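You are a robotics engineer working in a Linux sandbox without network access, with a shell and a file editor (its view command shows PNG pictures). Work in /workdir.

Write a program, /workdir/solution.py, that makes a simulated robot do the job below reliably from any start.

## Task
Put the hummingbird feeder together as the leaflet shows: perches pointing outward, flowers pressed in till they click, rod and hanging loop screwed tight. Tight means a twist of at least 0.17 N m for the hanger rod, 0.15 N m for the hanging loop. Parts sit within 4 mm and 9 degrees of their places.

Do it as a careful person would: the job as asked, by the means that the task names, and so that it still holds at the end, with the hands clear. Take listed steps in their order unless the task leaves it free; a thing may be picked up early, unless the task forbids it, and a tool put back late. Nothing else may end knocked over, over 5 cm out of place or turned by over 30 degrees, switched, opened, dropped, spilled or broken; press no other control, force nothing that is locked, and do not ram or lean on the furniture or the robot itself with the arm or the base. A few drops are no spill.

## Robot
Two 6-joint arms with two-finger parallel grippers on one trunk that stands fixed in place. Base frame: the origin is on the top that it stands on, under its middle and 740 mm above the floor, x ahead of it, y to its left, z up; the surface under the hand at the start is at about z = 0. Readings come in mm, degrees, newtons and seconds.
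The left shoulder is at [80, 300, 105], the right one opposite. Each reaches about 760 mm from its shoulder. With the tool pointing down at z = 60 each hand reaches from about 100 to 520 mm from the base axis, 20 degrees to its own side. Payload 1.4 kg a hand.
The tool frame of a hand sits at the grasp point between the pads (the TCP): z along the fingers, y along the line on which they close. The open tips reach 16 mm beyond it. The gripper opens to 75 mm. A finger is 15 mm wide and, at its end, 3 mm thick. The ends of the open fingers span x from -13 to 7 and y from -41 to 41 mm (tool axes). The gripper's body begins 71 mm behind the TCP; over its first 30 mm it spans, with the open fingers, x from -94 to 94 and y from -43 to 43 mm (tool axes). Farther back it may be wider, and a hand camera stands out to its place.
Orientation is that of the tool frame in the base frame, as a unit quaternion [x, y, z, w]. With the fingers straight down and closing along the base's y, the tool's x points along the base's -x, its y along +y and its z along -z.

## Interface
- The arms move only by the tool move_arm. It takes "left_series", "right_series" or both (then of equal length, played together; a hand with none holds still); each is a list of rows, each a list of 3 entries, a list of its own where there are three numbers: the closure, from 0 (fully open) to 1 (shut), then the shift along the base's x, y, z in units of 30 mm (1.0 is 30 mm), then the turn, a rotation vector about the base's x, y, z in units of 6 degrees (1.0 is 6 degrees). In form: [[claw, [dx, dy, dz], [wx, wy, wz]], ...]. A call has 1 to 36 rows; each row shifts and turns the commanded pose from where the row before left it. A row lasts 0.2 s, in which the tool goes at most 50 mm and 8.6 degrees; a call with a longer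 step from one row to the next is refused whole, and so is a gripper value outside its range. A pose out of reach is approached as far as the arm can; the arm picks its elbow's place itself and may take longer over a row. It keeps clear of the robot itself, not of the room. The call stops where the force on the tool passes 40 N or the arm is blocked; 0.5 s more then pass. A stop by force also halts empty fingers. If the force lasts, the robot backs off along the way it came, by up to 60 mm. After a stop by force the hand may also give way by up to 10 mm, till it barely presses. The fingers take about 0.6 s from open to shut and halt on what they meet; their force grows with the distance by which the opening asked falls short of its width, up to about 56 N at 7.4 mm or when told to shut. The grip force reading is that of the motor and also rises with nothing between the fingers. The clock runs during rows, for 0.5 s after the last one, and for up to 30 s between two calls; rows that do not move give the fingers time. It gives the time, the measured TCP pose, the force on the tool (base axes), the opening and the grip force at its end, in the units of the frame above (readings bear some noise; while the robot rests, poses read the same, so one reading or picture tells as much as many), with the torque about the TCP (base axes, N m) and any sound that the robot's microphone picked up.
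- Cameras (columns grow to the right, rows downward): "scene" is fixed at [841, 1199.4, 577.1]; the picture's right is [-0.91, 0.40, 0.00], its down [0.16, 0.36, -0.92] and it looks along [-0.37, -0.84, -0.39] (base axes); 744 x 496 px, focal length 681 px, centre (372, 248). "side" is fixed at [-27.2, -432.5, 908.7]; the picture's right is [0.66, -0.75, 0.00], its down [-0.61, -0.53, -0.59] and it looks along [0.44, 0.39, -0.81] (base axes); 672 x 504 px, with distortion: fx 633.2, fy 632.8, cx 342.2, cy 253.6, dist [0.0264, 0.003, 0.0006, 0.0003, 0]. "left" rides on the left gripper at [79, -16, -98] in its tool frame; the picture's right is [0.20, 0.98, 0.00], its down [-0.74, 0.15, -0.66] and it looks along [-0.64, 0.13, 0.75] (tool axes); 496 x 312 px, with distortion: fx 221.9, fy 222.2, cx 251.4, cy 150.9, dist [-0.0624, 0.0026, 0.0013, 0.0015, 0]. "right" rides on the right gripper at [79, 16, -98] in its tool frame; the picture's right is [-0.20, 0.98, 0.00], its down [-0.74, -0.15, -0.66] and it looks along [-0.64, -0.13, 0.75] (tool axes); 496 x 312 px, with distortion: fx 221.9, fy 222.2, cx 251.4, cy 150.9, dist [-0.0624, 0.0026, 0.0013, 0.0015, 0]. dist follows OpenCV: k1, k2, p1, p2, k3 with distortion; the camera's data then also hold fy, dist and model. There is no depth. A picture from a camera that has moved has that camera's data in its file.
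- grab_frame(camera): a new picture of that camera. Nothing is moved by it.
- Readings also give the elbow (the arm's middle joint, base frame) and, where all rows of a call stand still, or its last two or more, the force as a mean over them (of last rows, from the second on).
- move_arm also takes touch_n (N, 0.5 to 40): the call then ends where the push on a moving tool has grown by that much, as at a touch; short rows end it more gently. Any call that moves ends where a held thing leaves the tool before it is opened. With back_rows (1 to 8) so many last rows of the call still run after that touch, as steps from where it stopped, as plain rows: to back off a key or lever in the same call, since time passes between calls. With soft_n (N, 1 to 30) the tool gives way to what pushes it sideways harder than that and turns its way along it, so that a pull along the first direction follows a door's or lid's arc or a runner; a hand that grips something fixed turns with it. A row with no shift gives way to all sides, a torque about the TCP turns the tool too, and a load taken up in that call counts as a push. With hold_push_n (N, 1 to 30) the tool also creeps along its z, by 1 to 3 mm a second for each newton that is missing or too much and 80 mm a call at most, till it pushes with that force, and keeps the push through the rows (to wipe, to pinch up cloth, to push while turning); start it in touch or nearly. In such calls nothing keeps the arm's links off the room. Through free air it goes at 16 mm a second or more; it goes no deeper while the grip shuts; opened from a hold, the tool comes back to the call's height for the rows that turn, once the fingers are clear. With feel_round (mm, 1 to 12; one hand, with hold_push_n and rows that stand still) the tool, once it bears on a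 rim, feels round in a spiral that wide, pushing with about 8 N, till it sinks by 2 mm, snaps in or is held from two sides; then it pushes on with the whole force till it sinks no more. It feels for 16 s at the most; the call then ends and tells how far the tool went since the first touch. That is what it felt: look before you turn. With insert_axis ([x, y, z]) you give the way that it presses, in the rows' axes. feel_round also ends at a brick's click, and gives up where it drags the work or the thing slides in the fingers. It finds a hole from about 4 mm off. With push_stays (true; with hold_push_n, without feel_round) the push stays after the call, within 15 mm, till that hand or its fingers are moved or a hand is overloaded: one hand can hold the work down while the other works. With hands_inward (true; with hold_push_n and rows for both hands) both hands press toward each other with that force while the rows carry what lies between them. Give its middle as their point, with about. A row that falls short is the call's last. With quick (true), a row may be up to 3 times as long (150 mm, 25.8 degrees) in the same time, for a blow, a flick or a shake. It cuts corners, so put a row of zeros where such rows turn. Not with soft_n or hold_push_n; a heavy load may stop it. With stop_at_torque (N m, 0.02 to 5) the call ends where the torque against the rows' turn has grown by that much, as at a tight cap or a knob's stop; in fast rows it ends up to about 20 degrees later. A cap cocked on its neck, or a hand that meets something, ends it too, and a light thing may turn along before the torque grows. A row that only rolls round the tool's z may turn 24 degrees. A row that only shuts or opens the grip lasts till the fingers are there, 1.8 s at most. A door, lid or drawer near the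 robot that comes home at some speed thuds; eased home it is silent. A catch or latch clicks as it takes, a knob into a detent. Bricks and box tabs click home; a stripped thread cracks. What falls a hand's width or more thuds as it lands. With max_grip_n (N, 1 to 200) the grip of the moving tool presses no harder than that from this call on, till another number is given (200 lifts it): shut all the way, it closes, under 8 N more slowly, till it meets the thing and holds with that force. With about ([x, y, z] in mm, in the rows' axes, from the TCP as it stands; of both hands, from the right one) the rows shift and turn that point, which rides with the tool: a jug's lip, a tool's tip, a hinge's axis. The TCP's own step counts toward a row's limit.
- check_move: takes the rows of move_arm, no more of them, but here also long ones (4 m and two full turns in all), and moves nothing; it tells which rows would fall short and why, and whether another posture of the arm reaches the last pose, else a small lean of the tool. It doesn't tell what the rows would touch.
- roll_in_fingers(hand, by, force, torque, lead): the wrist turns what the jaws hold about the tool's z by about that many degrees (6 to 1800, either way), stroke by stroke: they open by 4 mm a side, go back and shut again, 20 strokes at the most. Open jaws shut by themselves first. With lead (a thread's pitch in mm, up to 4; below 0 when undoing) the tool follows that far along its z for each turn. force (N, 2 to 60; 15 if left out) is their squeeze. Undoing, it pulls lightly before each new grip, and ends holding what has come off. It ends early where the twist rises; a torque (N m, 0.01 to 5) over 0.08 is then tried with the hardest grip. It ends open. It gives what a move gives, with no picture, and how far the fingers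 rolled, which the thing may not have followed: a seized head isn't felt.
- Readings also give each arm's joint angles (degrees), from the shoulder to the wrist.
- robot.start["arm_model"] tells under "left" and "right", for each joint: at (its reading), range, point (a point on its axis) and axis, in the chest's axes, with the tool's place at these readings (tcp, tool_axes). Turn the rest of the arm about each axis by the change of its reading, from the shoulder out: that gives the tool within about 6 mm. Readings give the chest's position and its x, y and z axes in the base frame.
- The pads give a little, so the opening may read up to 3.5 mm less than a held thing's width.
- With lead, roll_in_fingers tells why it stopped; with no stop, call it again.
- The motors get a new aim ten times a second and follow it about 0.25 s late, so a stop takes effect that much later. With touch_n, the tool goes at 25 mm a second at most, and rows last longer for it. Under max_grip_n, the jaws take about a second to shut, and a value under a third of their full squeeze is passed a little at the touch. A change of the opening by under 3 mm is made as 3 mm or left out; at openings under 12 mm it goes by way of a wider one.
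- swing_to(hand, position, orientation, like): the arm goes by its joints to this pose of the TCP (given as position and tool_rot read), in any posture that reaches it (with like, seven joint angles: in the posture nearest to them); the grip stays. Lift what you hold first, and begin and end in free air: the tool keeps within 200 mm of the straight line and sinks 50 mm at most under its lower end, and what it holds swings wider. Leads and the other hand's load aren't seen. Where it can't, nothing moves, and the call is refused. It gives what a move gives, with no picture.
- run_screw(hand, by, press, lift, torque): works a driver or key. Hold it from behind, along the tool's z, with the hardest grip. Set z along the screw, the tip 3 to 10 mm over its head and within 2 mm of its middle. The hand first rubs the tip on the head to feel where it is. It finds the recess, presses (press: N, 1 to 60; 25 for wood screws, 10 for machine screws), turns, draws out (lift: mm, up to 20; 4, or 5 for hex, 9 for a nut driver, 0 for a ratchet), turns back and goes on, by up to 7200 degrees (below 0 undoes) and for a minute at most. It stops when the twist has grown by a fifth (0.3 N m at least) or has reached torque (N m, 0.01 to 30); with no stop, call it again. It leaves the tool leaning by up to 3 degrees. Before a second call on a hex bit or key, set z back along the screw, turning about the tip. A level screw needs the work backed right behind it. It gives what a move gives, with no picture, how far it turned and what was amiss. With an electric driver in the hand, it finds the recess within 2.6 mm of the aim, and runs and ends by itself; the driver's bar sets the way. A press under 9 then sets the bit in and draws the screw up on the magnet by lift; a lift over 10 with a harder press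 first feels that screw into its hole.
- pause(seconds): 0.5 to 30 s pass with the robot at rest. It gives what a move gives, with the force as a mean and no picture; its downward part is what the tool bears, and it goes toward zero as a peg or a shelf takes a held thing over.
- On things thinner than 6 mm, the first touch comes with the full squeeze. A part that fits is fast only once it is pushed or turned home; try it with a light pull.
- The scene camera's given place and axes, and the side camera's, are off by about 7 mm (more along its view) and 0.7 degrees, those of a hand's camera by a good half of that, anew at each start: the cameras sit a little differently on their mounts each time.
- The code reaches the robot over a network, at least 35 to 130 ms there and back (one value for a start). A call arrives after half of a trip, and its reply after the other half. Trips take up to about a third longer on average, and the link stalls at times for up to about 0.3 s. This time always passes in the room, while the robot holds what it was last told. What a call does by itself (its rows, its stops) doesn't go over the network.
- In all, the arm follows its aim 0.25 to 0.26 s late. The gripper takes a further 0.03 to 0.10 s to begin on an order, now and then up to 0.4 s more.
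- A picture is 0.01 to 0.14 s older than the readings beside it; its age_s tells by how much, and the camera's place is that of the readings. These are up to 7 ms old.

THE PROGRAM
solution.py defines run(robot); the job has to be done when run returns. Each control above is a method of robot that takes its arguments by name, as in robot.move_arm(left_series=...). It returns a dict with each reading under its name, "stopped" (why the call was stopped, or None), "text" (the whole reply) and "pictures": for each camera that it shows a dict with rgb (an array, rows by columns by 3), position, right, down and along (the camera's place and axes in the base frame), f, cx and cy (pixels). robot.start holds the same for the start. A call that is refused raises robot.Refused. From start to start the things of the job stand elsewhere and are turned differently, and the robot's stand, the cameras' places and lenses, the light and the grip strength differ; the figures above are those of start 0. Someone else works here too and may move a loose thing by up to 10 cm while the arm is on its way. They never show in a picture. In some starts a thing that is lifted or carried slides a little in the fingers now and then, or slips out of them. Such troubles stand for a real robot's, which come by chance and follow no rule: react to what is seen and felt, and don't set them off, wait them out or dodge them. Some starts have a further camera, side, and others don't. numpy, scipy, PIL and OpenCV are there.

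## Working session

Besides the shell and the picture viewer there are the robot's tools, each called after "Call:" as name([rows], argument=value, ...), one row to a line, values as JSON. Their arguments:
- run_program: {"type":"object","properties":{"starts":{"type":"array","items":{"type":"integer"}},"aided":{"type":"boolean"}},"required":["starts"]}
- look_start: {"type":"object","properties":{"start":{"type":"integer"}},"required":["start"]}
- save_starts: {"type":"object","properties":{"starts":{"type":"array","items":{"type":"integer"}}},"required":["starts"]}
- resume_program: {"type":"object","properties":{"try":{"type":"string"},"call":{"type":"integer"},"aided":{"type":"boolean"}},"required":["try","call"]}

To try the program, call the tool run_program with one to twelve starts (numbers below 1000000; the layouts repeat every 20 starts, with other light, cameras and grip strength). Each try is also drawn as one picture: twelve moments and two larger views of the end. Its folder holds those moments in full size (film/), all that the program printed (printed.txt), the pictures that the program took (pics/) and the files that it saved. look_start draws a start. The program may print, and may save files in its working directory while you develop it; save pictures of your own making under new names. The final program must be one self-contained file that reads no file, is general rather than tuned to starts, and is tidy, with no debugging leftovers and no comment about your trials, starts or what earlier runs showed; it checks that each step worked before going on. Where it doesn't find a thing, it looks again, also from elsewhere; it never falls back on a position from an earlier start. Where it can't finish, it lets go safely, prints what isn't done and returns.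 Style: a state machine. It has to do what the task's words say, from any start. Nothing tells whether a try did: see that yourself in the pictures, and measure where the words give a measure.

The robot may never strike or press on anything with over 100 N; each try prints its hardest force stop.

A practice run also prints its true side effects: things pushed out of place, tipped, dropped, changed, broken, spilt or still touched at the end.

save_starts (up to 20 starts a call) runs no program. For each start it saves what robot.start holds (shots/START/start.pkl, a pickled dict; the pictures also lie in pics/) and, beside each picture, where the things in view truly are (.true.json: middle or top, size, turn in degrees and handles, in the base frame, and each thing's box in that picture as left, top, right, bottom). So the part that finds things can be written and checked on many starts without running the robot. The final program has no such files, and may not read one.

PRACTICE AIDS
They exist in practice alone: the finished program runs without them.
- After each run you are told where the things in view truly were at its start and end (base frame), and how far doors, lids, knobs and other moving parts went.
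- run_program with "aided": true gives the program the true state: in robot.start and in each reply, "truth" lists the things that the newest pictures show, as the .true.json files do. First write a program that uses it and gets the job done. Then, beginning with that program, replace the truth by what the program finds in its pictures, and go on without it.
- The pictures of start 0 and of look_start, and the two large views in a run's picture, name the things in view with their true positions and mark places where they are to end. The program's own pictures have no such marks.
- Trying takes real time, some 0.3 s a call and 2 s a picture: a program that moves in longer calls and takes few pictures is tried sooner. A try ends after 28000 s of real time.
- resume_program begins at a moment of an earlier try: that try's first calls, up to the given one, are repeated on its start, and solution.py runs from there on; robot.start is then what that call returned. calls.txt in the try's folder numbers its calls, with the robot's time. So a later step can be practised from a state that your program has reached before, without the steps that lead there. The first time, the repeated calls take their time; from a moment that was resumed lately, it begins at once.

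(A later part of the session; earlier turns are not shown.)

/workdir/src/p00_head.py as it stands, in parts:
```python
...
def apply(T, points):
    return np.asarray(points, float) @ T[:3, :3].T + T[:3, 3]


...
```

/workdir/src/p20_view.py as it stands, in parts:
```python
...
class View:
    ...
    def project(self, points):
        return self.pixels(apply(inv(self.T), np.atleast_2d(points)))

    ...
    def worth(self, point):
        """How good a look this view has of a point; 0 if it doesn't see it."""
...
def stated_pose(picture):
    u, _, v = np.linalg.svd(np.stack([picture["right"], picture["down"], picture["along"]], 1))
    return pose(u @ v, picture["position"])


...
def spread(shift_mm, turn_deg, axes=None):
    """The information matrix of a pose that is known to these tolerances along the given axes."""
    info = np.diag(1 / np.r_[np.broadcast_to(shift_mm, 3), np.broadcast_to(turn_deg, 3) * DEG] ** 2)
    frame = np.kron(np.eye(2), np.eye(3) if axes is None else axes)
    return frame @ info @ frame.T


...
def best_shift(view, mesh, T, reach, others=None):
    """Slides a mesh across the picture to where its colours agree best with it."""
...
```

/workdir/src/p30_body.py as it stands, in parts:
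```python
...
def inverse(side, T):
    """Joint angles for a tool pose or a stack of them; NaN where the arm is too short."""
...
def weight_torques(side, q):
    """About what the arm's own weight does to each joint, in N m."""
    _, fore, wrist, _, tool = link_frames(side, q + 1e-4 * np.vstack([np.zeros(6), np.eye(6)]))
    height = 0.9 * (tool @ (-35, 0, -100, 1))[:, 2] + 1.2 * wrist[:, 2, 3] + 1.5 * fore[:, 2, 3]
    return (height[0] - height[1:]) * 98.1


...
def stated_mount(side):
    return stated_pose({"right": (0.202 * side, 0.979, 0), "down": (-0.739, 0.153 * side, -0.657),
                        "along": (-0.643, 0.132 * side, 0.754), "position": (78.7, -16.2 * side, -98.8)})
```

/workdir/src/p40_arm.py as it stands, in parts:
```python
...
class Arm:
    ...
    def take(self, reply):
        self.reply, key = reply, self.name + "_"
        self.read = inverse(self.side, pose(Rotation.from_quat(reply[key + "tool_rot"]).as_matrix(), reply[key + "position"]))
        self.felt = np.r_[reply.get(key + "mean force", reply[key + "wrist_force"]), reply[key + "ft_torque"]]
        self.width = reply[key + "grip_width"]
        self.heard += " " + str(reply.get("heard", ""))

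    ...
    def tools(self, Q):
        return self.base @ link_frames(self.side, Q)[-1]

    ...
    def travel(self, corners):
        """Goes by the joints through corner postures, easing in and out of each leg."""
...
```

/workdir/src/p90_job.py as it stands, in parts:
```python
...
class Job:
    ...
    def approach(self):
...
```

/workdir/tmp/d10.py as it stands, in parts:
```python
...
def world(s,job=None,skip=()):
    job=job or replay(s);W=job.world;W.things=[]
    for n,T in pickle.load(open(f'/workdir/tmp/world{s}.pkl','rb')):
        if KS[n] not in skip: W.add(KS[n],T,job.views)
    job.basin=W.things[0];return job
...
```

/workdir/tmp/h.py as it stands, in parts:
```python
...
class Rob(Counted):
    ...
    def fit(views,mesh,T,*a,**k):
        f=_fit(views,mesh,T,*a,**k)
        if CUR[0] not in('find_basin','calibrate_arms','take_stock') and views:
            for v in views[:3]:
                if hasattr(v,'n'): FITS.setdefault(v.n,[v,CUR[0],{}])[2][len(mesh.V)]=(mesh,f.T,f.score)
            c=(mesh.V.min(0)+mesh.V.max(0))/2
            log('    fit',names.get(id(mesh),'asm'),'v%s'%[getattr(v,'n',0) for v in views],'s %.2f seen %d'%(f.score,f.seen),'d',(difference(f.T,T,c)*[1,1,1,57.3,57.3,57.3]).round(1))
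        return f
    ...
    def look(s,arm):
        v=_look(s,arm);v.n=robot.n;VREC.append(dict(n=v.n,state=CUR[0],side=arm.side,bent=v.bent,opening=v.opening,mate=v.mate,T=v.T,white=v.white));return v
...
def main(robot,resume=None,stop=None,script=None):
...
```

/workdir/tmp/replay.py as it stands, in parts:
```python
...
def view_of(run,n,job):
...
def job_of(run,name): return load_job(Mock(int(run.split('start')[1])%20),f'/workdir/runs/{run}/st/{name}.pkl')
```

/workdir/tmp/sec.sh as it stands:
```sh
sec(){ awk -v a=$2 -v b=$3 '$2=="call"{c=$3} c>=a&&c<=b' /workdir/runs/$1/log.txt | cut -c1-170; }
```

```bash
cd /workdir && cat tmp/h.py; cat tmp/replay.py; ls runs/049_start4 | head -20; sed -n 376,392p runs/049_start4/calls.txt | cut -c1-260
```

```text
# dev harness around Job: logging, state pickles, overlay pictures
from xlib import *
import dev,io,traceback,resource
T0=time.time()
STATES='begin decide find_basin calibrate_arms take_stock search find_feeder_again choose_site choose_part approach grasp lay_down line_up enter push_home press_flower check_part take_thread screw tighten inspect recover'.split()
def statics():
    D={}
    for n,v in vars(dev).items():
        if isinstance(v,Kind): D['K'+n]=v
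    for nm,G in (('F',FIRM_GRIPS),('L',LOOSE_GRIPS)):
        for k,L in G.items():
            for i,g in enumerate(L): D[f'G{nm}{k.name}{i}']=g
    return D
def save_job(job,name):
    D={id(v):k for k,v in statics().items()};D[id(job.robot)]='robot'
    class P(pickle.Pickler):
        def persistent_id(s,o): return D.get(id(o))
    d={k:v for k,v in job.__dict__.items() if not callable(v) or k=='robot'}
    if len(d['views'])>3: d['views']=[]
    R=[a.reply for a in job.arms]
    for a in job.arms: a.reply={k:v for k,v in a.reply.items() if k!='pictures'}
    for v in d['views']: v._maps={}
    with open(name,'wb') as f: P(f).dump(d)
def load_job(robot,name):
    D=statics();D['robot']=robot
    class U(pickle.Unpickler):
        def persistent_load(s,k): return D[k]
    job=Job(robot);job.__dict__.update(U(open(name,'rb')).load());return job
class Rob(Counted):
    clock=0
    def __getattr__(s,k):
        def f(**a):
            s.n+=1;s.last=getattr(s.r,k)(**a)
            s.clock=s.last.get('clock',s.clock)
            if s.last.get('truth'): s.truth=s.last['truth']
            if s.last.get('heard'): log('  heard',s.last['heard'])
            if s.last.get('stopped'): log('  STOP',s.last['stopped'][:140])
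            return s.last
        return f
LOGF=None
def log(*a):
    print(*a,file=LOGF,flush=True)
FITS={};CUR=['',0];VREC=[]
def hook(job,robot):
    _fit=dev.fit
    def fit(views,mesh,T,*a,**k):
        f=_fit(views,mesh,T,*a,**k)
        if CUR[0] not in('find_basin','calibrate_arms','take_stock') and views:
            for v in views[:3]:
                if hasattr(v,'n'): FITS.setdefault(v.n,[v,CUR[0],{}])[2][len(mesh.V)]=(mesh,f.T,f.score)
            c=(mesh.V.min(0)+mesh.V.max(0))/2
            log('    fit',names.get(id(mesh),'asm'),'v%s'%[getattr(v,'n',0) for v in views],'s %.2f seen %d'%(f.score,f.seen),'d',(difference(f.T,T,c)*[1,1,1,57.3,57.3,57.3]).round(1))
        return f
    names={id(k.mesh):k.name for k in KN.values()};dev.fit=fit
    _look=World.look
    def look(s,arm):
        v=_look(s,arm);v.n=robot.n;VREC.append(dict(n=v.n,state=CUR[0],side=arm.side,bent=v.bent,opening=v.opening,mate=v.mate,T=v.T,white=v.white));return v
    World.look=look
    def wrap_(cls,name,after):
        g=getattr(cls,name)
        def w(s,*a,**k):
            r=g(s,*a,**k);after(s,r,*a,**k);return r
        setattr(cls,name,w)
    def hgt(arm):
        return ' h %.1f'%job.height(arm) if CUR[0] in('enter','push_home') and arm.load else ''
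    wrap_(Arm,'grip',lambda s,r,w,q=200:log('   grip',round(w),'->',s.width,'g',s.reply[s.name+'_grasp_force']))
    wrap_(Arm,'hover',lambda s,r,T,tip,*a:log('   hover miss',s.miss(tip,apply(T,tip))[:2].round(1),'n',robot.n,hgt(s)))
    wrap_(Arm,'nod',lambda s,r,tip,h:log('   nod to %.1f at %.1f'%(h,apply(s.pose,tip)[2]),'F',s.felt[:3].round(1),hgt(s)))
    wrap_(Arm,'press',lambda s,r,f,*a:log('   press',f,'F',s.felt[:3].round(1),hgt(s)))
    wrap_(Arm,'stir',lambda s,r,*a:log('   stir',a,'F',s.felt[:3].round(1),hgt(s)))
    wrap_(Arm,'line',lambda s,r,T,*a,**k:log('   line err',(s.pose-T)[:3,3].round(1),'F',s.felt[:3].round(1),hgt(s)))
    wrap_(Job,'swing',lambda s,r,to,*a,**k:log('   swing to %.0f at %.0f'%(to/DEG,s.stroke.now()/DEG),'F',s.stroke.arm.felt[:3].round(1),'Mz %.2f'%s.stroke.arm.felt[5],'z %.1f'%s.stroke.arm.pose[2,3]))
    wrap_(Job,'measure',lambda s,r,arm,d:log('   rel',(inv(s.goal())@arm.pose@arm.hold)[:3,3].round(1),(rotvec((inv(s.goal())@arm.pose@arm.hold)[:3,:3])/DEG).round(1),'miss',arm.miss(arm.hold[:3,3],s.goal(s.step.touch)[:3,3])[:2].round(1)))
    _cc=Job.cross_check
    def cc(s,arm,own):
        b=s.feeder.T.copy();_cc(s,arm,own);log('   cross',(s.feeder.T-b)[:3,3].round(1),'sights',*[unit(apply(arm.pose,arm.hold[:3,3])-(a.pose@a.mount)[:3,3]).round(1) for a in (arm,s.world.other(arm))])
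    Job.cross_check=cc
    def state(name):
        g=getattr(Job,name)
        def w(s):
            if name=='decide': return g(s)
            CUR[0]=name;t=time.process_time();tiles()
            log('%s call %d t %.0f'%(name,robot.n,robot.clock))
            if name not in('begin','find_basin','calibrate_arms','take_stock'): save_job(s,f'st/{robot.n}_{name}.pkl')
            try: r=g(s)
            except (Trouble,robot.Refused) as e: log('  TROUBLE',e);raise
            m=s.move
            if name in('choose_part','choose_site') and m.arm: log('  plan',m.thing.kind.name,m.thing.centre.round(),m.thing.T[2,:3],m.arm.name,'mount' if m.mounts else 'lay','w',m.grip.width,'cost %.1f'%m.cost,'tilts %d %d'%tuple(np.arccos(-(T@m.tool)[2,2])/DEG for T in (m.thing.T,m.goal)),'to',m.goal[:3,3].round())
            if name=='take_stock': log('  stock',[(k.name,len(s.world.all(k))) for k,n in WANTED+[(TRAY,1),(BOARD,1),(LEAFLET,1)] if len(s.world.all(k))!=n],'leads',s.leads)
            if name=='tighten' and 'truth' in robot.__dict__: robot.grab_frame(camera='scene')
            if name in('check_part','tighten','lay_down') or name=='screw':
                th=m.thing;c=apply(th.T,TC[th.kind.name]);L=[t for t in getattr(robot,'truth',[]) if KN.get(t['name']) is th.kind] if 'truth' in robot.__dict__ else []
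                if L: t_=min(L,key=lambda t:norm(c-t['centre']));log('  truth',t_['centre'],t_['yaw'],t_['tilt'],'mine',c.round(1),yaws(robot) if name in('screw','tighten') else '')
            if time.process_time()-t>3: log('  cpu %.0f'%(time.process_time()-t))
            if STOP and STOP(s,name): return None
            return r
        w.__name__=name;setattr(Job,name,w)
    for n in STATES:
        if hasattr(Job,n): state(n)
def yaws(robot):
    Y={k:[t['yaw'] for t in robot.truth if k in t['name']] for k in('rod','loop','basin')}
    if not(Y['rod'] and Y['basin']): return ''
    return 'rod-basin %.0f loop-rod %.0f basin %.0f'%((Y['rod'][0]-Y['basin'][0])%360,(Y['loop'][0]-Y['rod'][0])%360 if Y['loop'] else -1,Y['basin'][0])
STOP=None
TILES={}
def tiles():
    for n,(v,st_,D) in sorted(FITS.items()):
        L=sorted(D.values(),key=lambda d:len(d[0].V));small=L[0]
        TILES[n]=label(overlay(v,[(m,T) for m,T,_ in L],half=None if len(L)==1 else 95,size=240,centre=None if len(L)==1 else v.project(apply(small[1],small[0].V.mean(0)))[0]),'%d %s '%(n,st_[:6])+' '.join('%.2f'%d[2] for d in L))
    FITS.clear()
def pictures():
    tiles();P=[TILES[n] for n in sorted(TILES)]
    for k in range(0,len(P),40): mont(P[k:k+40],'m%d.png'%(k//40),8)
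    pickle.dump(TILES,open('tiles.pkl','wb'))
def main(robot,resume=None,stop=None,script=None):
    global LOGF,STOP
    LOGF=open('log.txt','w');STOP=stop;os.makedirs('st',exist_ok=True);robot=Rob(robot)
    if resume:
        f=glob.glob(f'/workdir/runs/{resume[0]}_start*/st/{resume[1]}_{resume[2]}.pkl') if '_' not in resume[0] else [f'/workdir/runs/{resume[0]}/st/{resume[1]}_{resume[2]}.pkl']
        job=load_job(robot,f[0]);robot.n=resume[1];Job.begin=lambda s:getattr(s,resume[2])
    else: job=Job(robot)
    hook(job,robot)
    try: script(job,robot) if script else job.run()
    except Exception: log(traceback.format_exc());print(traceback.format_exc()[-700:])
    finally:
        log('end call %d t %.0f cpu %.0f wall %.0f mem %.0f'%(robot.n,robot.clock,time.process_time(),time.time()-T0,resource.getrusage(resource.RUSAGE_SELF).ru_maxrss/1024));pickle.dump(VREC,open('vrec.pkl','wb'));pictures()
# offline: rebuild logged views
from h import *
from PIL import Image
def view_of(run,n,job):
    rec=[r for r in pickle.load(open(f'/workdir/runs/{run}/vrec.pkl','rb')) if r['n']==n][0]
    arm=[a for a in job.arms if a.side==rec['side']][0];mate=job.world.other(arm)
    P=sorted([x for x in glob.glob(f'/workdir/runs/{run}/pics/*.png') if int(os.path.basename(x).split('_')[0])>0],key=lambda x:int(os.path.basename(x).split('_')[0]))
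    G=[int(l.split()[0]) for l in open(f'/workdir/runs/{run}/calls.txt') if 'grab_frame' in l][-len(P):];f=P[G.index(n)];assert arm.name in f
    pic=json.load(open(f[:-4]+'.json'));pic['rgb']=np.array(Image.open(f).convert('RGB'))
    v=View(pic);v.arm,v.bent,v.opening,v.mate,v.white=arm,rec['bent'],rec['opening'],rec['mate'],rec['white']
    for a,b in ((arm,rec['bent']),(mate,rec['mate'])):
        for _ in range(3): a.read=a.read+b-a.bent
    arm.width=rec['opening'];v.n=n
    return job.world.frame(v)
def views_in(run,a,b): return [r['n'] for r in pickle.load(open(f'/workdir/runs/{run}/vrec.pkl','rb')) if a<=r['n']<=b]
def job_of(run,name): return load_job(Mock(int(run.split('start')[1])%20),f'/workdir/runs/{run}/st/{name}.pkl')
calls.txt
film
film.png
log.txt
m0.png
m1.png
m2.png
m3.png
m4.png
pics
printed.txt
solution.py
st
tiles.pkl
vrec.pkl
376 837.0 s move_arm
377 837.0 s grab_frame
378 843.1 s move_arm
379 844.5 s move_arm
380 849.7 s move_arm
381 849.8 s grab_frame
382 851.4 s move_arm
383 852.1 s swing_to
384 853.7 s move_arm
385 854.5 s swing_to
386 856.7 s move_arm
387 856.8 s grab_frame
388 859.6 s move_arm
389 859.7 s grab_frame
390 867.7 s move_arm
391 869.9 s move_arm
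392 870.0 s grab_frame
```

```bash
cd /workdir/tmp && cat > s8.py <<'EOF'
from replay import *
import sys
# compare camera pose stated in each picture with the one from the last move's reading
for run in sys.argv[1:]:
    R=pickle.load(open(f'/workdir/runs/{run}/vrec.pkl','rb'))
    P=sorted([x for x in glob.glob(f'/workdir/runs/{run}/pics/*.png') if int(os.path.basename(x).split('_')[0])>0],key=lambda x:int(os.path.basename(x).split('_')[0]))
    G=[int(l.split()[0]) for l in open(f'/workdir/runs/{run}/calls.txt') if 'grab_frame' in l][-len(P):]
    out=[]
    for r in R:
        f=P[G.index(r['n'])];pic=json.load(open(f[:-4]+'.json'))
        q=inverse(r['side'],stated_pose(pic)@inv(stated_mount(r['side'])))
        q=q+GIVE*weight_torques(r['side'],q)
        out.append((r['n'],r['side'],(q-r['bent'])/DEG,r['bent']/DEG,pic.get('age_s')))
    D=np.array([o[2] for o in out])
    print(run,len(D),'median',np.median(D,0).round(2),'sd',D.std(0).round(2))
    for o in out:
        if np.abs(o[2]-np.median(D,0)).max()>0.6 or np.abs(o[3][3:5]).max()>85: print('  ',o[0],o[1],o[2].round(1),o[3].round(0),o[4])
EOF
python s8.py 049_start4 049_start3 048_start2 2>&1 | head -70
```

```text
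049_start4 248 median [ 0.08 -0.14  0.15 -0.02 -0.04  0.09] sd [0.17 0.14 0.21 0.15 0.08 0.17]
   94 1 [-0.1  0.3 -0.5  0.4 -0.   0.1] [  49.   27.   70.   73.  -42. -107.] 0.015
   110 -1 [ 0.1 -0.2  0.1  0.   0.   0.1] [39.  7. 78. 87. 10. 82.] 0.027
   116 -1 [ 0.2 -0.3  0.1  0.   0.1  0.2] [-31.   9. 108.  86.  64.  55.] 0.023
   381 -1 [ 0.1 -1.   2.  -0.9 -0.   0.1] [21. 57. 25. 88. -0.  4.] 0.037
   389 -1 [ 0.1 -0.2  0.2  0.1 -0.   0.2] [14. 48. 45. 87.  5. 64.] 0.038
   420 -1 [-0.1 -0.2  0.2 -0.  -0.1 -0. ] [  48.   20.   85.   87.  -52. -110.] 0.034
   426 -1 [ 0.2 -0.2  0.1  0.1 -0.   0.2] [  67.  -18.  111.   87.  -23. -100.] 0.025
   542 -1 [ 0.2 -0.2  0.4 -0.1 -0.1  0.2] [40. 37. 64. 87. 13. 42.] 0.024
   548 -1 [ 0.2 -0.2  0.2 -0.  -0.1  0.1] [41. 35. 75. 87. 14. 43.] 0.04
   553 -1 [ 0.1 -0.2  0.3 -0.1  0.   0.1] [41. 36. 75. 87. 14. 43.] 0.032
   558 -1 [ 0.2 -0.3  0.3 -0.1 -0.1  0.1] [41. 35. 75. 87. 14. 43.] 0.051
   563 -1 [ 0.1 -0.3  0.4 -0.1 -0.   0.1] [41. 35. 75. 87. 14. 43.] 0.038
   568 -1 [ 0.2 -0.2  0.3 -0.1 -0.1  0.1] [41. 35. 75. 87. 14. 43.] 0.033
   573 -1 [ 0.1 -0.2  0.4 -0.1  0.1  0.1] [41. 35. 75. 87. 14. 43.] 0.02
   578 -1 [ 0.2 -0.2  0.4 -0.1  0.   0.1] [41. 35. 75. 87. 14. 43.] 0.04
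   583 -1 [ 0.2 -0.2  0.4 -0.1 -0.1  0.2] [41. 35. 75. 87. 14. 43.] 0.037
   588 -1 [ 0.2 -0.3  0.4 -0.1  0.   0.1] [41. 35. 75. 87. 14. 43.] 0.031
   593 -1 [ 0.2 -0.3  0.4 -0.1 -0.   0.1] [41. 35. 75. 87. 14. 43.] 0.022
   598 -1 [ 0.1 -0.2  0.3  0.  -0.   0. ] [41. 35. 75. 87. 14. 43.] 0.028
   603 -1 [ 0.2 -0.2  0.4 -0.1 -0.   0.1] [41. 35. 76. 87. 14. 43.] 0.026
   608 -1 [ 0.1 -0.3  0.4 -0.  -0.   0.1] [41. 36. 75. 87. 14. 43.] 0.031
   613 -1 [ 0.2 -0.2  0.3 -0.  -0.1  0.1] [41. 35. 75. 87. 14. 42.] 0.017
   618 -1 [ 0.2 -0.2  0.3 -0.  -0.1  0.1] [41. 35. 75. 87. 14. 42.] 0.023
   623 -1 [ 0.2 -0.2  0.3 -0.  -0.  -0. ] [41. 35. 76. 87. 14. 42.] 0.018
   628 -1 [ 0.1 -0.2  0.3 -0.1 -0.   0.1] [41. 35. 76. 87. 14. 42.] 0.028
   633 -1 [ 0.1 -0.3  0.5 -0.2 -0.   0.1] [40. 35. 76. 87. 13. 42.] 0.034
   638 -1 [ 0.1 -0.2  0.3 -0.  -0.   0. ] [40. 35. 76. 87. 14. 42.] 0.032
   643 -1 [ 0.2 -0.2  0.3 -0.  -0.   0.1] [40. 35. 76. 87. 14. 42.] 0.027
   648 -1 [ 0.2 -0.2  0.3 -0.  -0.   0.1] [40. 35. 76. 87. 14. 42.] 0.046
   653 -1 [ 0.2 -0.2  0.3  0.  -0.1  0.1] [40. 35. 76. 87. 14. 42.] 0.033
   658 -1 [ 0.2 -0.2  0.2  0.  -0.1  0.1] [40. 35. 76. 87. 14. 42.] 0.042
   663 -1 [ 0.1 -0.3  0.5 -0.2 -0.1  0.1] [40. 35. 76. 87. 14. 42.] 0.027
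   668 -1 [ 0.2 -0.4  0.5 -0.2 -0.1  0.2] [40. 35. 76. 87. 13. 42.] 0.043
   673 -1 [ 0.2 -0.2  0.3 -0.  -0.   0. ] [40. 35. 75. 87. 14. 42.] 0.029
   678 -1 [ 0.1 -0.2  0.4 -0.1 -0.   0. ] [40. 35. 76. 87. 13. 42.] 0.024
   683 -1 [ 0.2 -0.2  0.3 -0.1 -0.1  0. ] [40. 35. 76. 87. 14. 42.] 0.024
   688 -1 [ 0.2 -0.3  0.4 -0.1 -0.   0.1] [40. 35. 76. 87. 13. 41.] 0.02
   693 -1 [ 0.1 -0.2  0.3 -0.   0.  -0. ] [40. 35. 76. 87. 14. 42.] 0.031
   698 -1 [ 0.1 -0.2  0.3  0.  -0.1  0. ] [40. 35. 76. 87. 14. 41.] 0.024
049_start3 198 median [-0.18 -0.06  0.05 -0.02  0.03 -0.16] sd [0.13 0.15 0.18 0.15 0.08 0.14]
   128 1 [-0.6 -0.3  0.2 -0.3  0.1 -0.8] [-33. -30. 139.  66. -25.  80.] 0.039
   677 -1 [-0.2  0.5 -0.9  0.5  0.1 -0. ] [-20.  47.  50.  64.  -3.   5.] 0.042
048_start2 184 median [ 0.06 -0.02 -0.04 -0.01  0.04  0.09] sd [0.25 0.16 0.27 0.22 0.13 0.25]
   11 1 [-0.2  0.2 -0.2 -0.4  0.  -0.6] [  21.  -10.  119.   60.  -54. -107.] 0.032
   14 1 [ 0.8 -0.1  0.3 -0.5 -0.1  0.6] [ 23. -24. 112.  75.  11.  79.] 0.019
   16 1 [ 0.7  0.  -0.1 -0.7 -0.   1.1] [ 13.  -7. 110.  74.  46. 110.] 0.046
   18 1 [ 0.6 -0.2  0.2 -0.6 -0.1  0.8] [-43.   3. 100.  71.  46. 102.] 0.027
   56 1 [-0.  -0.3  0.8 -0.4  0.1 -0.1] [-63.  -4.  93.  72.   0.  -1.] 0.032
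   66 1 [ 0.9  0.2  0.1 -0.5 -0.7  0.5] [-80. -42. 153.  17.  13.  97.] 0.041
   73 1 [-0.2 -0.3  0.3 -0.3  0.2 -0.6] [-29. -14. 114.  63. -46. -39.] 0.039
   76 1 [-0.1 -0.3  0.8 -0.5  0.1  0. ] [-66.  15.  88.  61.  -6.  17.] 0.041
   79 1 [ 0.  -0.1  0.6 -0.3 -0.1 -0. ] [-66.  16.  98.  51.  -6.  17.] 0.026
   84 1 [-0.  -0.4  0.6 -0.5  0.1 -0.1] [-66.  16.  95.  55.  -6.  17.] 0.028
   93 1 [ 0.  -0.5  0.9 -0.4  0.1 -0.3] [-53.  18.  74.  78.  -9. -10.] 0.042
   95 1 [ 0.2 -0.1  0.7 -0.3 -0.1  0.2] [-54.  22.  78.  77. -12.  84.] 0.05
   175 1 [ 0.5 -0.2  0.6 -0.5 -0.   0.4] [-64.  28.  93.  63.  28.  78.] 0.042
   208 1 [-0.1 -0.3  0.6 -0.2 -0.   0. ] [-72.   1. 103.  70.   2. -33.] 0.04
   285 1 [ 0.  -0.1  0.6 -0.4  0.   0.1] [ 1. 23. 84. 65. -0. -1.] 0.042
   294 1 [-0.1 -0.1  0.6 -0.3  0.  -0.2] [-58.  11. 100.  60.   7. -48.] 0.047
   338 1 [-0.  -0.2  0.7 -0.4  0.1 -0. ] [-29.  37.  64.  65.  -3.   6.] 0.05
   341 1 [ 0.  -0.1  0.7 -0.5 -0.   0. ] [-29.  37.  73.  54.  -2.   6.] 0.025
   346 1 [-0.1 -0.2  0.6 -0.4  0.1 -0.1] [-29.  37.  70.  58.  -3.   6.] 0.027
   348 1 [-0.  -0.2  0.6 -0.3  0.1 -0.1] [-51.  19.  90.  56.   2. -11.] 0.041
   362 1 [ 0.1 -0.3  0.7 -0.4 -0.   0. ] [-51.  20.  89.  57.   2. -11.] 0.018
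   595 1 [-1.   0.2 -0.2 -0.3  0.9 -0.5] [-17. -62. 145.  28. -45. -97.] 0.045
   601 1 [-1.1  0.1  0.  -0.4  0.8 -0.6] [-17. -62. 145.  28. -45. -97.] 0.024
   630 -1 [ 0.4 -0.3  0.2 -0.4 -0.   0.7] [ 24.   1. 119.  51.  58. 104.] 0.042
   644 -1 [ 0.4 -0.3  0.3 -0.5  0.   0.8] [ 24.   1. 119.  50.  59. 105.] 0.035
```

```bash
cd /workdir && . tmp/sec.sh; sec 049_start4 377 400 | cut -c1-200 | head -70; cat tmp/full.py
```

```text
choose_part call 377 t 837
  plan flower [ 504. -122.   10.] [-0.  0.  1.] right mount w 30 cost 1.9 tilts 14 14 to [262. -69.  30.]
approach call 377 t 837
   grip 75 -> 75.1 g 0.1
    fit flower v[381] s 0.06 seen 201 d [-0.6 -0.8  1.4 -0.1 -0.3 -2.5]
  TROUBLE the flower is not as it was seen
recover call 381 t 850
   press 0 F [-1.   1.1 -0.2] 
   press 0 F [ 1.3  0.2 -0.2] 
search call 385 t 854
take_stock call 392 t 870
  stock [('flower', 3)] leads [array([ 512., -120.])]
search call 392 t 870
take_stock call 398 t 883
  stock [('flower', 3)] leads [array([ 512., -116.])]
  cpu 3
search call 398 t 883
# full.py RUN:state_pickle:n ... -> whole pictures with the world's outlines
from replay import *
L=[]
for a in sys.argv[1:]:
    run,st_,n=a.split(':');job=job_of(run,st_);W=job.world;v=view_of(run,int(n),job)
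    items=[(t.kind.mesh,t.T) for t in W.things if t.kind.material!=NOTHING and t not in [x.load for x in job.arms] and len(Outline(v,t.kind.mesh,t.T,None,100).pixel)]
    L.append(label(overlay(v,items,half=248,size=620,centre=np.array([248,156.]),gam=1)[115:505].copy(),a))
while len(L)>1 and len(L)%2: L.append(0*L[0])
cv2.imwrite('/workdir/tmp/o.png',np.vstack([np.hstack(L[i:i+2]) for i in range(0,len(L),2)]))
```

```bash
cd /workdir/tmp && python full.py 049_start4:377_approach:381 049_start4:377_approach:387 049_start4:377_approach:389 049_start4:377_approach:392 && cat ../runs/049_start4/pics/*.json | head -c 600
```

```text
{"position": [319.8, 279.1, 225.9], "right": [-0.2072, 0.9783, -0.0071], "down": [0.7456, 0.1625, 0.6463], "along": [0.6334, 0.1286, -0.763], "f": 221.9, "cx": 251.4, "cy": 150.9, "fy": 222.2, "dist": [-0.0624, 0.0026, 0.0013, 0.0015, 0], "model": "radial", "age_s": 0.027}{"position": [321.8, -280.3, 227.5], "right": [0.2073, 0.9783, 0.0056], "down": [0.7522, -0.163, 0.6384], "along": [0.6254, -0.1281, -0.7697], "f": 221.9, "cx": 251.4, "cy": 150.9, "fy": 222.2, "dist": [-0.0624, 0.0026, 0.0013, 0.0015, 0], "model": "radial", "age_s": 0.029}{"position": [-246.8, -1605.1, 717.3], "right": [0.93
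```

View /workdir/tmp/o.png

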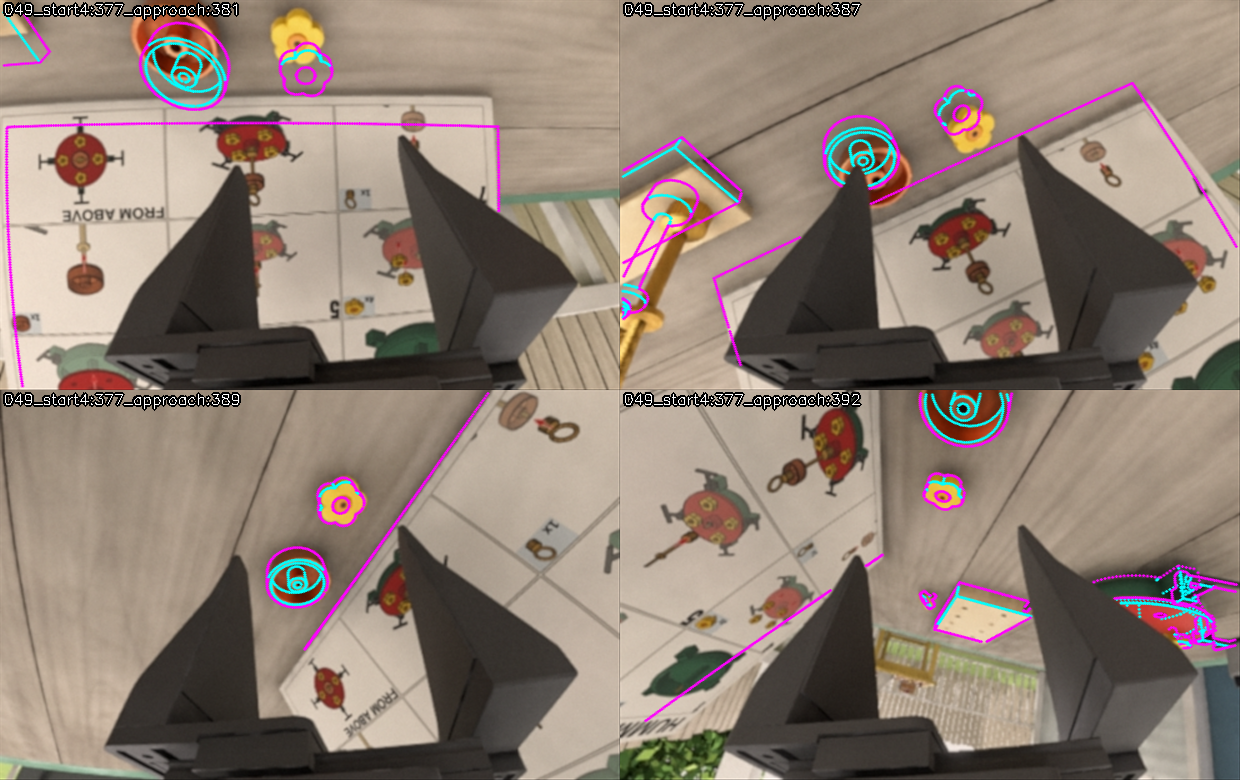

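```bash
cd /workdir && cat > solution.py <<'EOF'
import sys;sys.path.insert(0,'/workdir/tmp')
import h
from h import *
def script(job,robot):
    arm=job.arms[1];W=job.world;th=job.move.thing
    def show(tag):
        r=robot.pause(seconds=0.5);arm.take(r)
        v=W.look(arm);T=best_shift(v,th.kind.mesh,th.T,40)
        print(tag,'joints',r['right_joint angles'],'mine',(arm.read/DEG).round(1),'F',arm.felt.round(2),'px',(v.project(apply(T,th.kind.centre))-v.project(th.centre)).round(1))
    print('offsets',(arm.offsets/DEG).round(1),'aim',(arm.aim/DEG).round(1))
    _send=Arm.send
    def send(s,aims,*a,**k):
        _send(s,aims,*a,**k);print('send',(np.array(aims)[-1]/DEG).round(1),'->',s.reply[s.name+'_joint angles'],(s.read/DEG).round(1),len(aims),s.felt.round(2))
    Arm.send=send
    try: job.approach()
    except Trouble as e: print(e)
    for k in range(3): show('rest%d'%k)
    q=arm.q.copy()
    for dq in ([0,-3,6,-3,0,0],[0,-6,12,-6,0,0],[0,-6,12,-12,0,0],[0,-3,0,-8,0,0],[0,0,0,0,0,0]):
        arm.travel([q+np.array(dq)*DEG]);show(str(dq))
def run(robot): h.main(robot,resume=('049_start4',377,'approach'),script=script)
EOF
```

```text
(no output)
```

Call:
resume_program(try="049_start4", call=377, aided=true)

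```text
start 4: the program ran to its end; ended at 866 s after 25 calls; force stops 0; side effects: none; picture: runs/050_start4/film.png
truly, at the start (base frame, mm): feeder basin middle [324.0, -87.0, 34.0], turned 7.0 degrees; feeder cover middle [202.0, -304.0, 10.0], turned 90.0 degrees; bird perch middle [503.0, 67.0, 6.0], turned -151.0 degrees; bird perch middle [264.0, 358.0, 6.0], turned 180.0 degrees; bird perch middle [490.0, -7.0, 6.0], turned 98.0 degrees; bird perch middle [299.0, 132.0, 6.0], turned -35.0 degrees; ant moat middle [505.0, -196.0, 10.0], turned -24.0 degrees; feeding flower middle [525.0, 198.0, 11.0], turned 73.0 degrees; feeding flower middle [482.0, 150.0, 10.0], turned 69.0 degrees; feeding flower middle [503.0, 277.0, 11.0], turned 158.0 degrees; feeding flower middle [503.0, -122.0, 11.0], turned 173.0 degrees; hanger rod middle [470.0, -310.0, 66.0], turned -90.0 degrees; hanging loop middle [535.0, -457.0, 8.0], turned -141.0 degrees; leaflet middle [655.0, -160.0, 133.0], turned -91.0 degrees
truly, at the end (base frame, mm): feeder basin middle [252.0, -19.0, 34.0], turned 11.0 degrees; feeder cover middle [253.0, -19.0, 44.0], turned 99.0 degrees; bird perch middle [154.0, -39.0, 24.0], turned -169.0 degrees; bird perch middle [351.0, 0.0, 24.0], turned 12.0 degrees; bird perch middle [233.0, 79.0, 24.0], turned 101.0 degrees; bird perch middle [271.0, -118.0, 24.0], turned -79.0 degrees; ant moat middle [505.0, -196.0, 10.0], turned -24.0 degrees; feeding flower middle [203.0, -27.0, 40.0], turned 68.0 degrees; feeding flower middle [482.0, 150.0, 10.0], turned 69.0 degrees; feeding flower middle [245.0, 30.0, 40.0], turned 154.0 degrees; feeding flower middle [503.0, -122.0, 11.0], turned 173.0 degrees; hanger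 rod middle [470.0, -310.0, 66.0], turned -90.0 degrees; hanging loop middle [535.0, -457.0, 8.0], turned -141.0 degrees; leaflet middle [655.0, -160.0, 133.0], turned -91.0 degrees
75.2  -1.7   4. ] -> [-38.4, -22.7, 0.0, 62.5, 74.2, 90.5, -2.5] [ 38.6 -22.7  62.5  74.2   0.2   2.6] 24 [ 0.89 -0.8  -2.23  0.   -0.08  0.07]
send [-40.5 -22.3  61.4  81.2   2.   -2.8] -> [-39.9, -22.6, 0.0, 61.8, 80.7, 88.8, -1.9] [-39.6 -22.6  62.   80.7   1.   -1.8] 1 [ 0.45 -0.04 -0.65 -0.01 -0.02  0.01]
send [20.7 55.8 29.9 85.3 -0.8  4.4] -> [21.0, 57.9, 0.0, 25.2, 88.1, 90.3, 4.3] [21.  57.7 25.7 87.8 -0.3  4.3] 21 [-0.22  0.08 -0.01  0.01  0.04  0.05]
the flower is not as it was seen
rest0 joints [21.0, 57.9, 0.0, 25.7, 87.9, 90.3, 4.3] mine [21.  58.  25.5 88.  -0.4  4.3] F [1.94 0.57 1.   0.04 0.03 0.03] px [[ 5.7 11.5]]
rest1 joints [21.0, 57.9, 0.0, 25.7, 87.9, 90.3, 4.3] mine [21.  58.  25.5 88.  -0.4  4.3] F [2.31 0.73 1.1  0.07 0.01 0.02] px [[ 5.7 14.4]]
rest2 joints [21.0, 57.9, 0.0, 25.7, 87.9, 90.3, 4.3] mine [21.  57.9 25.7 87.9 -0.4  4.3] F [2.33 0.8  0.76 0.02 0.07 0.02] px [[ 5.7 14.4]]
send [20.9 52.8 32.2 84.2 -0.5  4.3] -> [21.0, 54.8, 0.0, 29.7, 85.8, 90.3, 4.3] [21.  54.6 30.2 85.5 -0.2  4.3] 2 [ 1.78 -0.01  0.14  0.01 -0.05  0.03]
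[0, -3, 6, -3, 0, 0] joints [21.1, 54.8, 0.0, 29.1, 85.8, 90.3, 4.3] mine [21.1 55.1 28.6 86.1 -0.3  4.3] F [-2.32 -1.24 -1.43  0.08  0.   -0.02] px [[2.9 8.6]]
send [20.9 49.9 38.3 81.1 -0.8  4.3] -> [21.0, 50.7, 0.0, 38.0, 81.4, 90.3, 4.3] [21.  50.8 37.7 81.6 -0.2  4.3] 2 [-0.93 -0.3  -0.95  0.02  0.    0.01]
[0, -6, 12, -6, 0, 0] joints [21.0, 50.7, 0.0, 37.5, 81.3, 90.3, 4.3] mine [21.  50.6 37.5 81.3 -0.2  4.3] F [-2.75 -1.7  -1.6   0.04 -0.06  0.03] px [[2.9 2.9]]
send [20.9 52.7 38.2 75.  -1.   4.3] -> [21.1, 51.8, 0.0, 38.0, 75.9, 90.5, 4.4] [21.1 51.9 37.8 76.  -0.4  4.4] 2 [-0.84 -0.64  0.59  0.01  0.06  0.05]
[0, -6, 12, -12, 0, 0] joints [21.1, 51.8, 0.0, 38.0, 75.8, 90.5, 4.4] mine [21.1 51.9 37.8 76.  -0.4  4.4] F [-0.93 -0.57  0.76  0.    0.05  0.04] px [[2.9 2.9]]
send [20.6 55.7 25.  80.4 -0.5  4. ] -> [20.9, 58.5, 0.0, 23.2, 82.7, 90.3, 4.4] [20.9 58.3 23.7 82.4 -0.3  4.4] 3 [ 0.79  0.36 -0.17 -0.02  0.07  0.03]
[0, -3, 0, -8, 0, 0] joints [20.9, 57.7, 0.0, 23.0, 81.8, 90.3, 4.4] mine [20.9 57.5 23.6 81.5 -0.3  4.3] F [ 3.54  1.65  1.01 -0.03  0.03 -0.02] px [[ 5.8 15. ]]
send [20.7 58.6 26.3 88.3 -0.8  3.9] -> [20.9, 56.6, 0.0, 29.7, 86.3, 90.5, 4.3] [20.9 56.5 29.9 86.1 -0.6  4.3] 3 [-1.97 -0.46  0.17  0.03 -0.02 -0.02]
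[0, 0, 0, 0, 0, 0] joints [20.9, 56.7, 0.0, 29.0, 86.3, 90.5, 4.3] mine [20.9 56.4 29.4 86.1 -0.5  4.2] F [-4.07 -1.73 -1.    0.02 -0.02  0.01] px [[ 5.7 11.5]]
```

```bash
cd /workdir/tmp && cat > s9.py <<'EOF'
from replay import *
import sys
for run in sys.argv[1:]:
    R=pickle.load(open(f'/workdir/runs/{run}/vrec.pkl','rb'))
    S=sorted((int(os.path.basename(f).split('_')[0]),os.path.basename(f)[:-4]) for f in glob.glob(f'/workdir/runs/{run}/st/*.pkl'))
    for r in R:
        if r['bent'][2]/DEG<46 and r['state'] not in('find_basin','calibrate_arms'):
            name=[s for n,s in S if n<r['n']]
            if not name: continue
            job=job_of(run,name[-1]);v=view_of(run,r['n'],job);out=[]
            arm=v.arm
            for t in job.world.things:
                if t.kind in(FLOWER,MOAT,COVER,PERCH,LOOP,ROD) and t is not arm.load and v.worth(t.centre)>0.5:
                    T=best_shift(v,t.kind.mesh,t.T,36);f=fit([v],t.kind.mesh,T,spread(3,3),reach=4)
                    if f.score>0.6: out.append((v.project(apply(f.T,t.kind.centre))-v.project(t.centre))[0])
            x=(inv(arm.base)@arm.tools(r['bent']+arm.offsets)[0])
            print(run,r['n'],r['state'][:6],r['side'],(r['bent']/DEG).round(),'off',(arm.offsets/DEG)[1:4].round(1),'px',np.median(out,0).round() if out else None,len(out))
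EOF
python s9.py 048_start{2,8,12,13,14,17} 049_start{3,4,5,7,9,10} 2>&1 | tail -70
```

```text
048_start8 181 approa 1 [26. 52. 38. 72. -3. 11.] off [ 0.4  0.4 -2. ] px [ 0. -1.] 1
048_start13 221 approa 1 [-29.  57.  34.  69.  -8.  23.] off [ 0.1  0.5 -1.7] px [-1.  2.] 2
048_start13 224 grasp 1 [-29.  56.  41.  64.  -8.  22.] off [ 0.1  0.5 -1.7] px [1. 1.] 2
048_start13 229 grasp 1 [-29.  58.  32.  71.  -8.  22.] off [ 0.1  0.5 -1.7] px [-1.  1.] 1
048_start14 217 approa 1 [  5.  52.  40.  78.  20. 100.] off [ 0.  -0.2  4. ] px [ 1. -1.] 2
049_start4 155 approa 1 [-32.  48.  45.  73.  25. -54.] off [ 0.2 -0.3  0.3] px [-0.  0.] 4
049_start4 215 approa 1 [-32.  51.  40.  68. -23.  49.] off [ 0.2 -0.3  0.3] px [0. 0.] 3
049_start4 223 grasp 1 [-32.  54.  42.  66. -23.  49.] off [ 0.2 -0.3  0.3] px None 0
049_start4 381 approa -1 [21. 57. 25. 88. -0.  4.] off [-0.1 -0.2 -5.4] px [ -7. -25.] 2
049_start4 387 search -1 [10. 51. 42. 84. 18. 15.] off [-0.1 -0.2 -5.4] px [12. 15.] 2
049_start4 389 search -1 [14. 48. 45. 87.  5. 64.] off [-0.1 -0.2 -5.4] px [ 2. -1.] 1
049_start4 466 approa 1 [-15.  48.  45.  81.  -7. -10.] off [ 0.2 -0.3  0.3] px [-1.  0.] 1
049_start7 351 approa 1 [23. 50. 41. 75.  2. -8.] off [0.5 0.3 0.7] px [-2.  1.] 1
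049_start9 198 approa 1 [ 41.  50.  41.  84. -11.  50.] off [ 0.4  0.5 -4.3] px [0. 1.] 3
049_start9 355 approa 1 [21. 54. 38. 78.  1.  3.] off [ 0.4  0.5 -4.3] px [-2.  3.] 1
049_start9 358 grasp 1 [21. 52. 46. 70.  1.  2.] off [ 0.4  0.5 -4.3] px [-0. -2.] 1
049_start9 362 grasp 1 [21. 57. 37. 77.  1.  3.] off [ 0.4  0.5 -4.3] px [ 2. 28.] 1
```

```bash
cd /workdir && cat tmp/ed.py; grep -n "room_in_joints" src/p*.py tmp/*.py | cut -c1-170; cp -r src tmp/src_bak_050; grep -n "lay w" runs/049_start5/log.txt | head -20; ls runs/049_start5/st | sort -n | head -60 | tr '\n' ' '
```

```text
def sub(p,*pairs):
    p='/workdir/src/'+p;import glob;p=glob.glob(p+'*')[0];s=open(p).read()
    for a,b in zip(pairs[::2],pairs[1::2]):
        assert s.count(a)==1,(s.count(a),a)
        s=s.replace(a,b)
    open(p,'w').write(s)
def body(p,start,end,new):
    import glob;p=glob.glob('/workdir/src/'+p+'*')[0];s=open(p).read()
    a=s.index(start);b=s.index(end,a+1) if end else len(s)
    open(p,'w').write(s[:a]+new+s[b:])
src/p30_body.py:57:def room_in_joints(Q):
src/p40_arm.py:141:        if room_in_joints(path).min() < -4:
src/p50_world.py:194:            path = np.vstack([arm.q, path[1:][np.minimum.accumulate(room_in_joints(path[1:])) > -2]])
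src/p60_calib.py:12:    Q = Q[(room_in_joints(Q) > 6) & (np.abs(Q[:, 4]) < 62 * DEG) & (unit(eyes - point)[:, 2] > 0.5)]
src/p60_calib.py:27:    Q = Q[(cameras[:, 2, 2] < -0.72) & (np.abs(cameras[:, 2, 3] - 340) < 110) & (room_in_joints(Q) > 5)][:500]
src/p80_plan.py:57:    room = np.minimum(room_in_joints(arm.reach(tools)), room_in_joints(arm.reach(shift(z=rise) @ tools)))
src/p80_plan.py:236:        fair = np.min([room_in_joints(arm.reach(shift(z=z) @ tools)) for z in (4, -7)], 0) > 4
src/p90_job.py:234:        q = Q[np.argmax(room_in_joints(Q) > 2)]
tmp/k12.py:15:            ok=room_in_joints(arm.reach(T))>4;b=max(b,run(ok));U[i]|=ok
tmp/k15.py:8:        fair=np.min([room_in_joints(arm.reach(shift(z=z)@tools)) for z in (4,-7)],0)>4
tmp/xlib.py:61:    room=np.minimum(room_in_joints(Q0),room_in_joints(Q1));ok=room>3
tmp/xlib.py:157:    a=np.arange(-180,181,5);Q=arm.reach(np.array([turned(T,rz(x*DEG),axis_pt) for x in a]));ok=room_in_joints(Q)>room
11:  plan basin [413.  41.  34.] [0. 0. 1.] left lay w 14 cost 7.4 tilts 14 14 to [340.  20.   0.]
140:  plan perch [304. 229.  15.] [ 0. -0. -1.] left lay w 13.3 cost 38.5 tilts 0 47 to [144.  66.  46.]
162:  plan perch [135.  58.  15.] [ 0. -0. -1.] right lay w 13.3 cost 38.3 tilts 0 47 to [ 317. -230.   46.]
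184:  plan perch [ 320. -242.   15.] [ 0.  0. -1.] right lay w 13.3 cost 38.0 tilts 30 33 to [232.  94.  45.]
207:  plan perch [246. 132.  14.] [ 0.36 -0.93 -0.01] left lay w 5.7 cost 17.4 tilts 36 65 to [ 314. -208.    4.]
862:  plan loop [ 402. -362.    8.] [ 0.22  0.96 -0.18] right lay w 19.7 cost 14.8 tilts 4 9 to [146. -88.  14.]
71_approach.pkl 71_choose_site.pkl 74_grasp.pkl 81_lay_down.pkl 92_approach.pkl 92_choose_part.pkl 95_grasp.pkl 102_line_up.pkl 104_enter.pkl 121_push_home.pkl 126_check_part.pkl 127_approach.pkl 127_choose_part.pkl 130_grasp.pkl 137_line_up.pkl 139_enter.pkl 147_push_home.pkl 152_check_part.pkl 153_approach.pkl 153_choose_part.pkl 156_grasp.pkl 163_line_up.pkl 165_enter.pkl 169_push_home.pkl 174_check_part.pkl 175_approach.pkl 175_choose_part.pkl 178_grasp.pkl 185_lay_down.pkl 191_search.pkl 197_approach.pkl 197_choose_part.pkl 201_grasp.pkl 208_lay_down.pkl 214_search.pkl 220_approach.pkl 220_choose_part.pkl 223_grasp.pkl 231_lay_down.pkl 237_search.pkl 244_approach.pkl 244_choose_part.pkl 247_grasp.pkl 254_lay_down.pkl 261_search.pkl 269_approach.pkl 269_choose_part.pkl 272_grasp.pkl 279_line_up.pkl 282_enter.pkl 287_push_home.pkl 292_check_part.pkl 293_approach.pkl 293_choose_part.pkl 296_grasp.pkl 303_line_up.pkl 305_enter.pkl 313_push_home.pkl 318_check_part.pkl 319_approach.pkl 
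```

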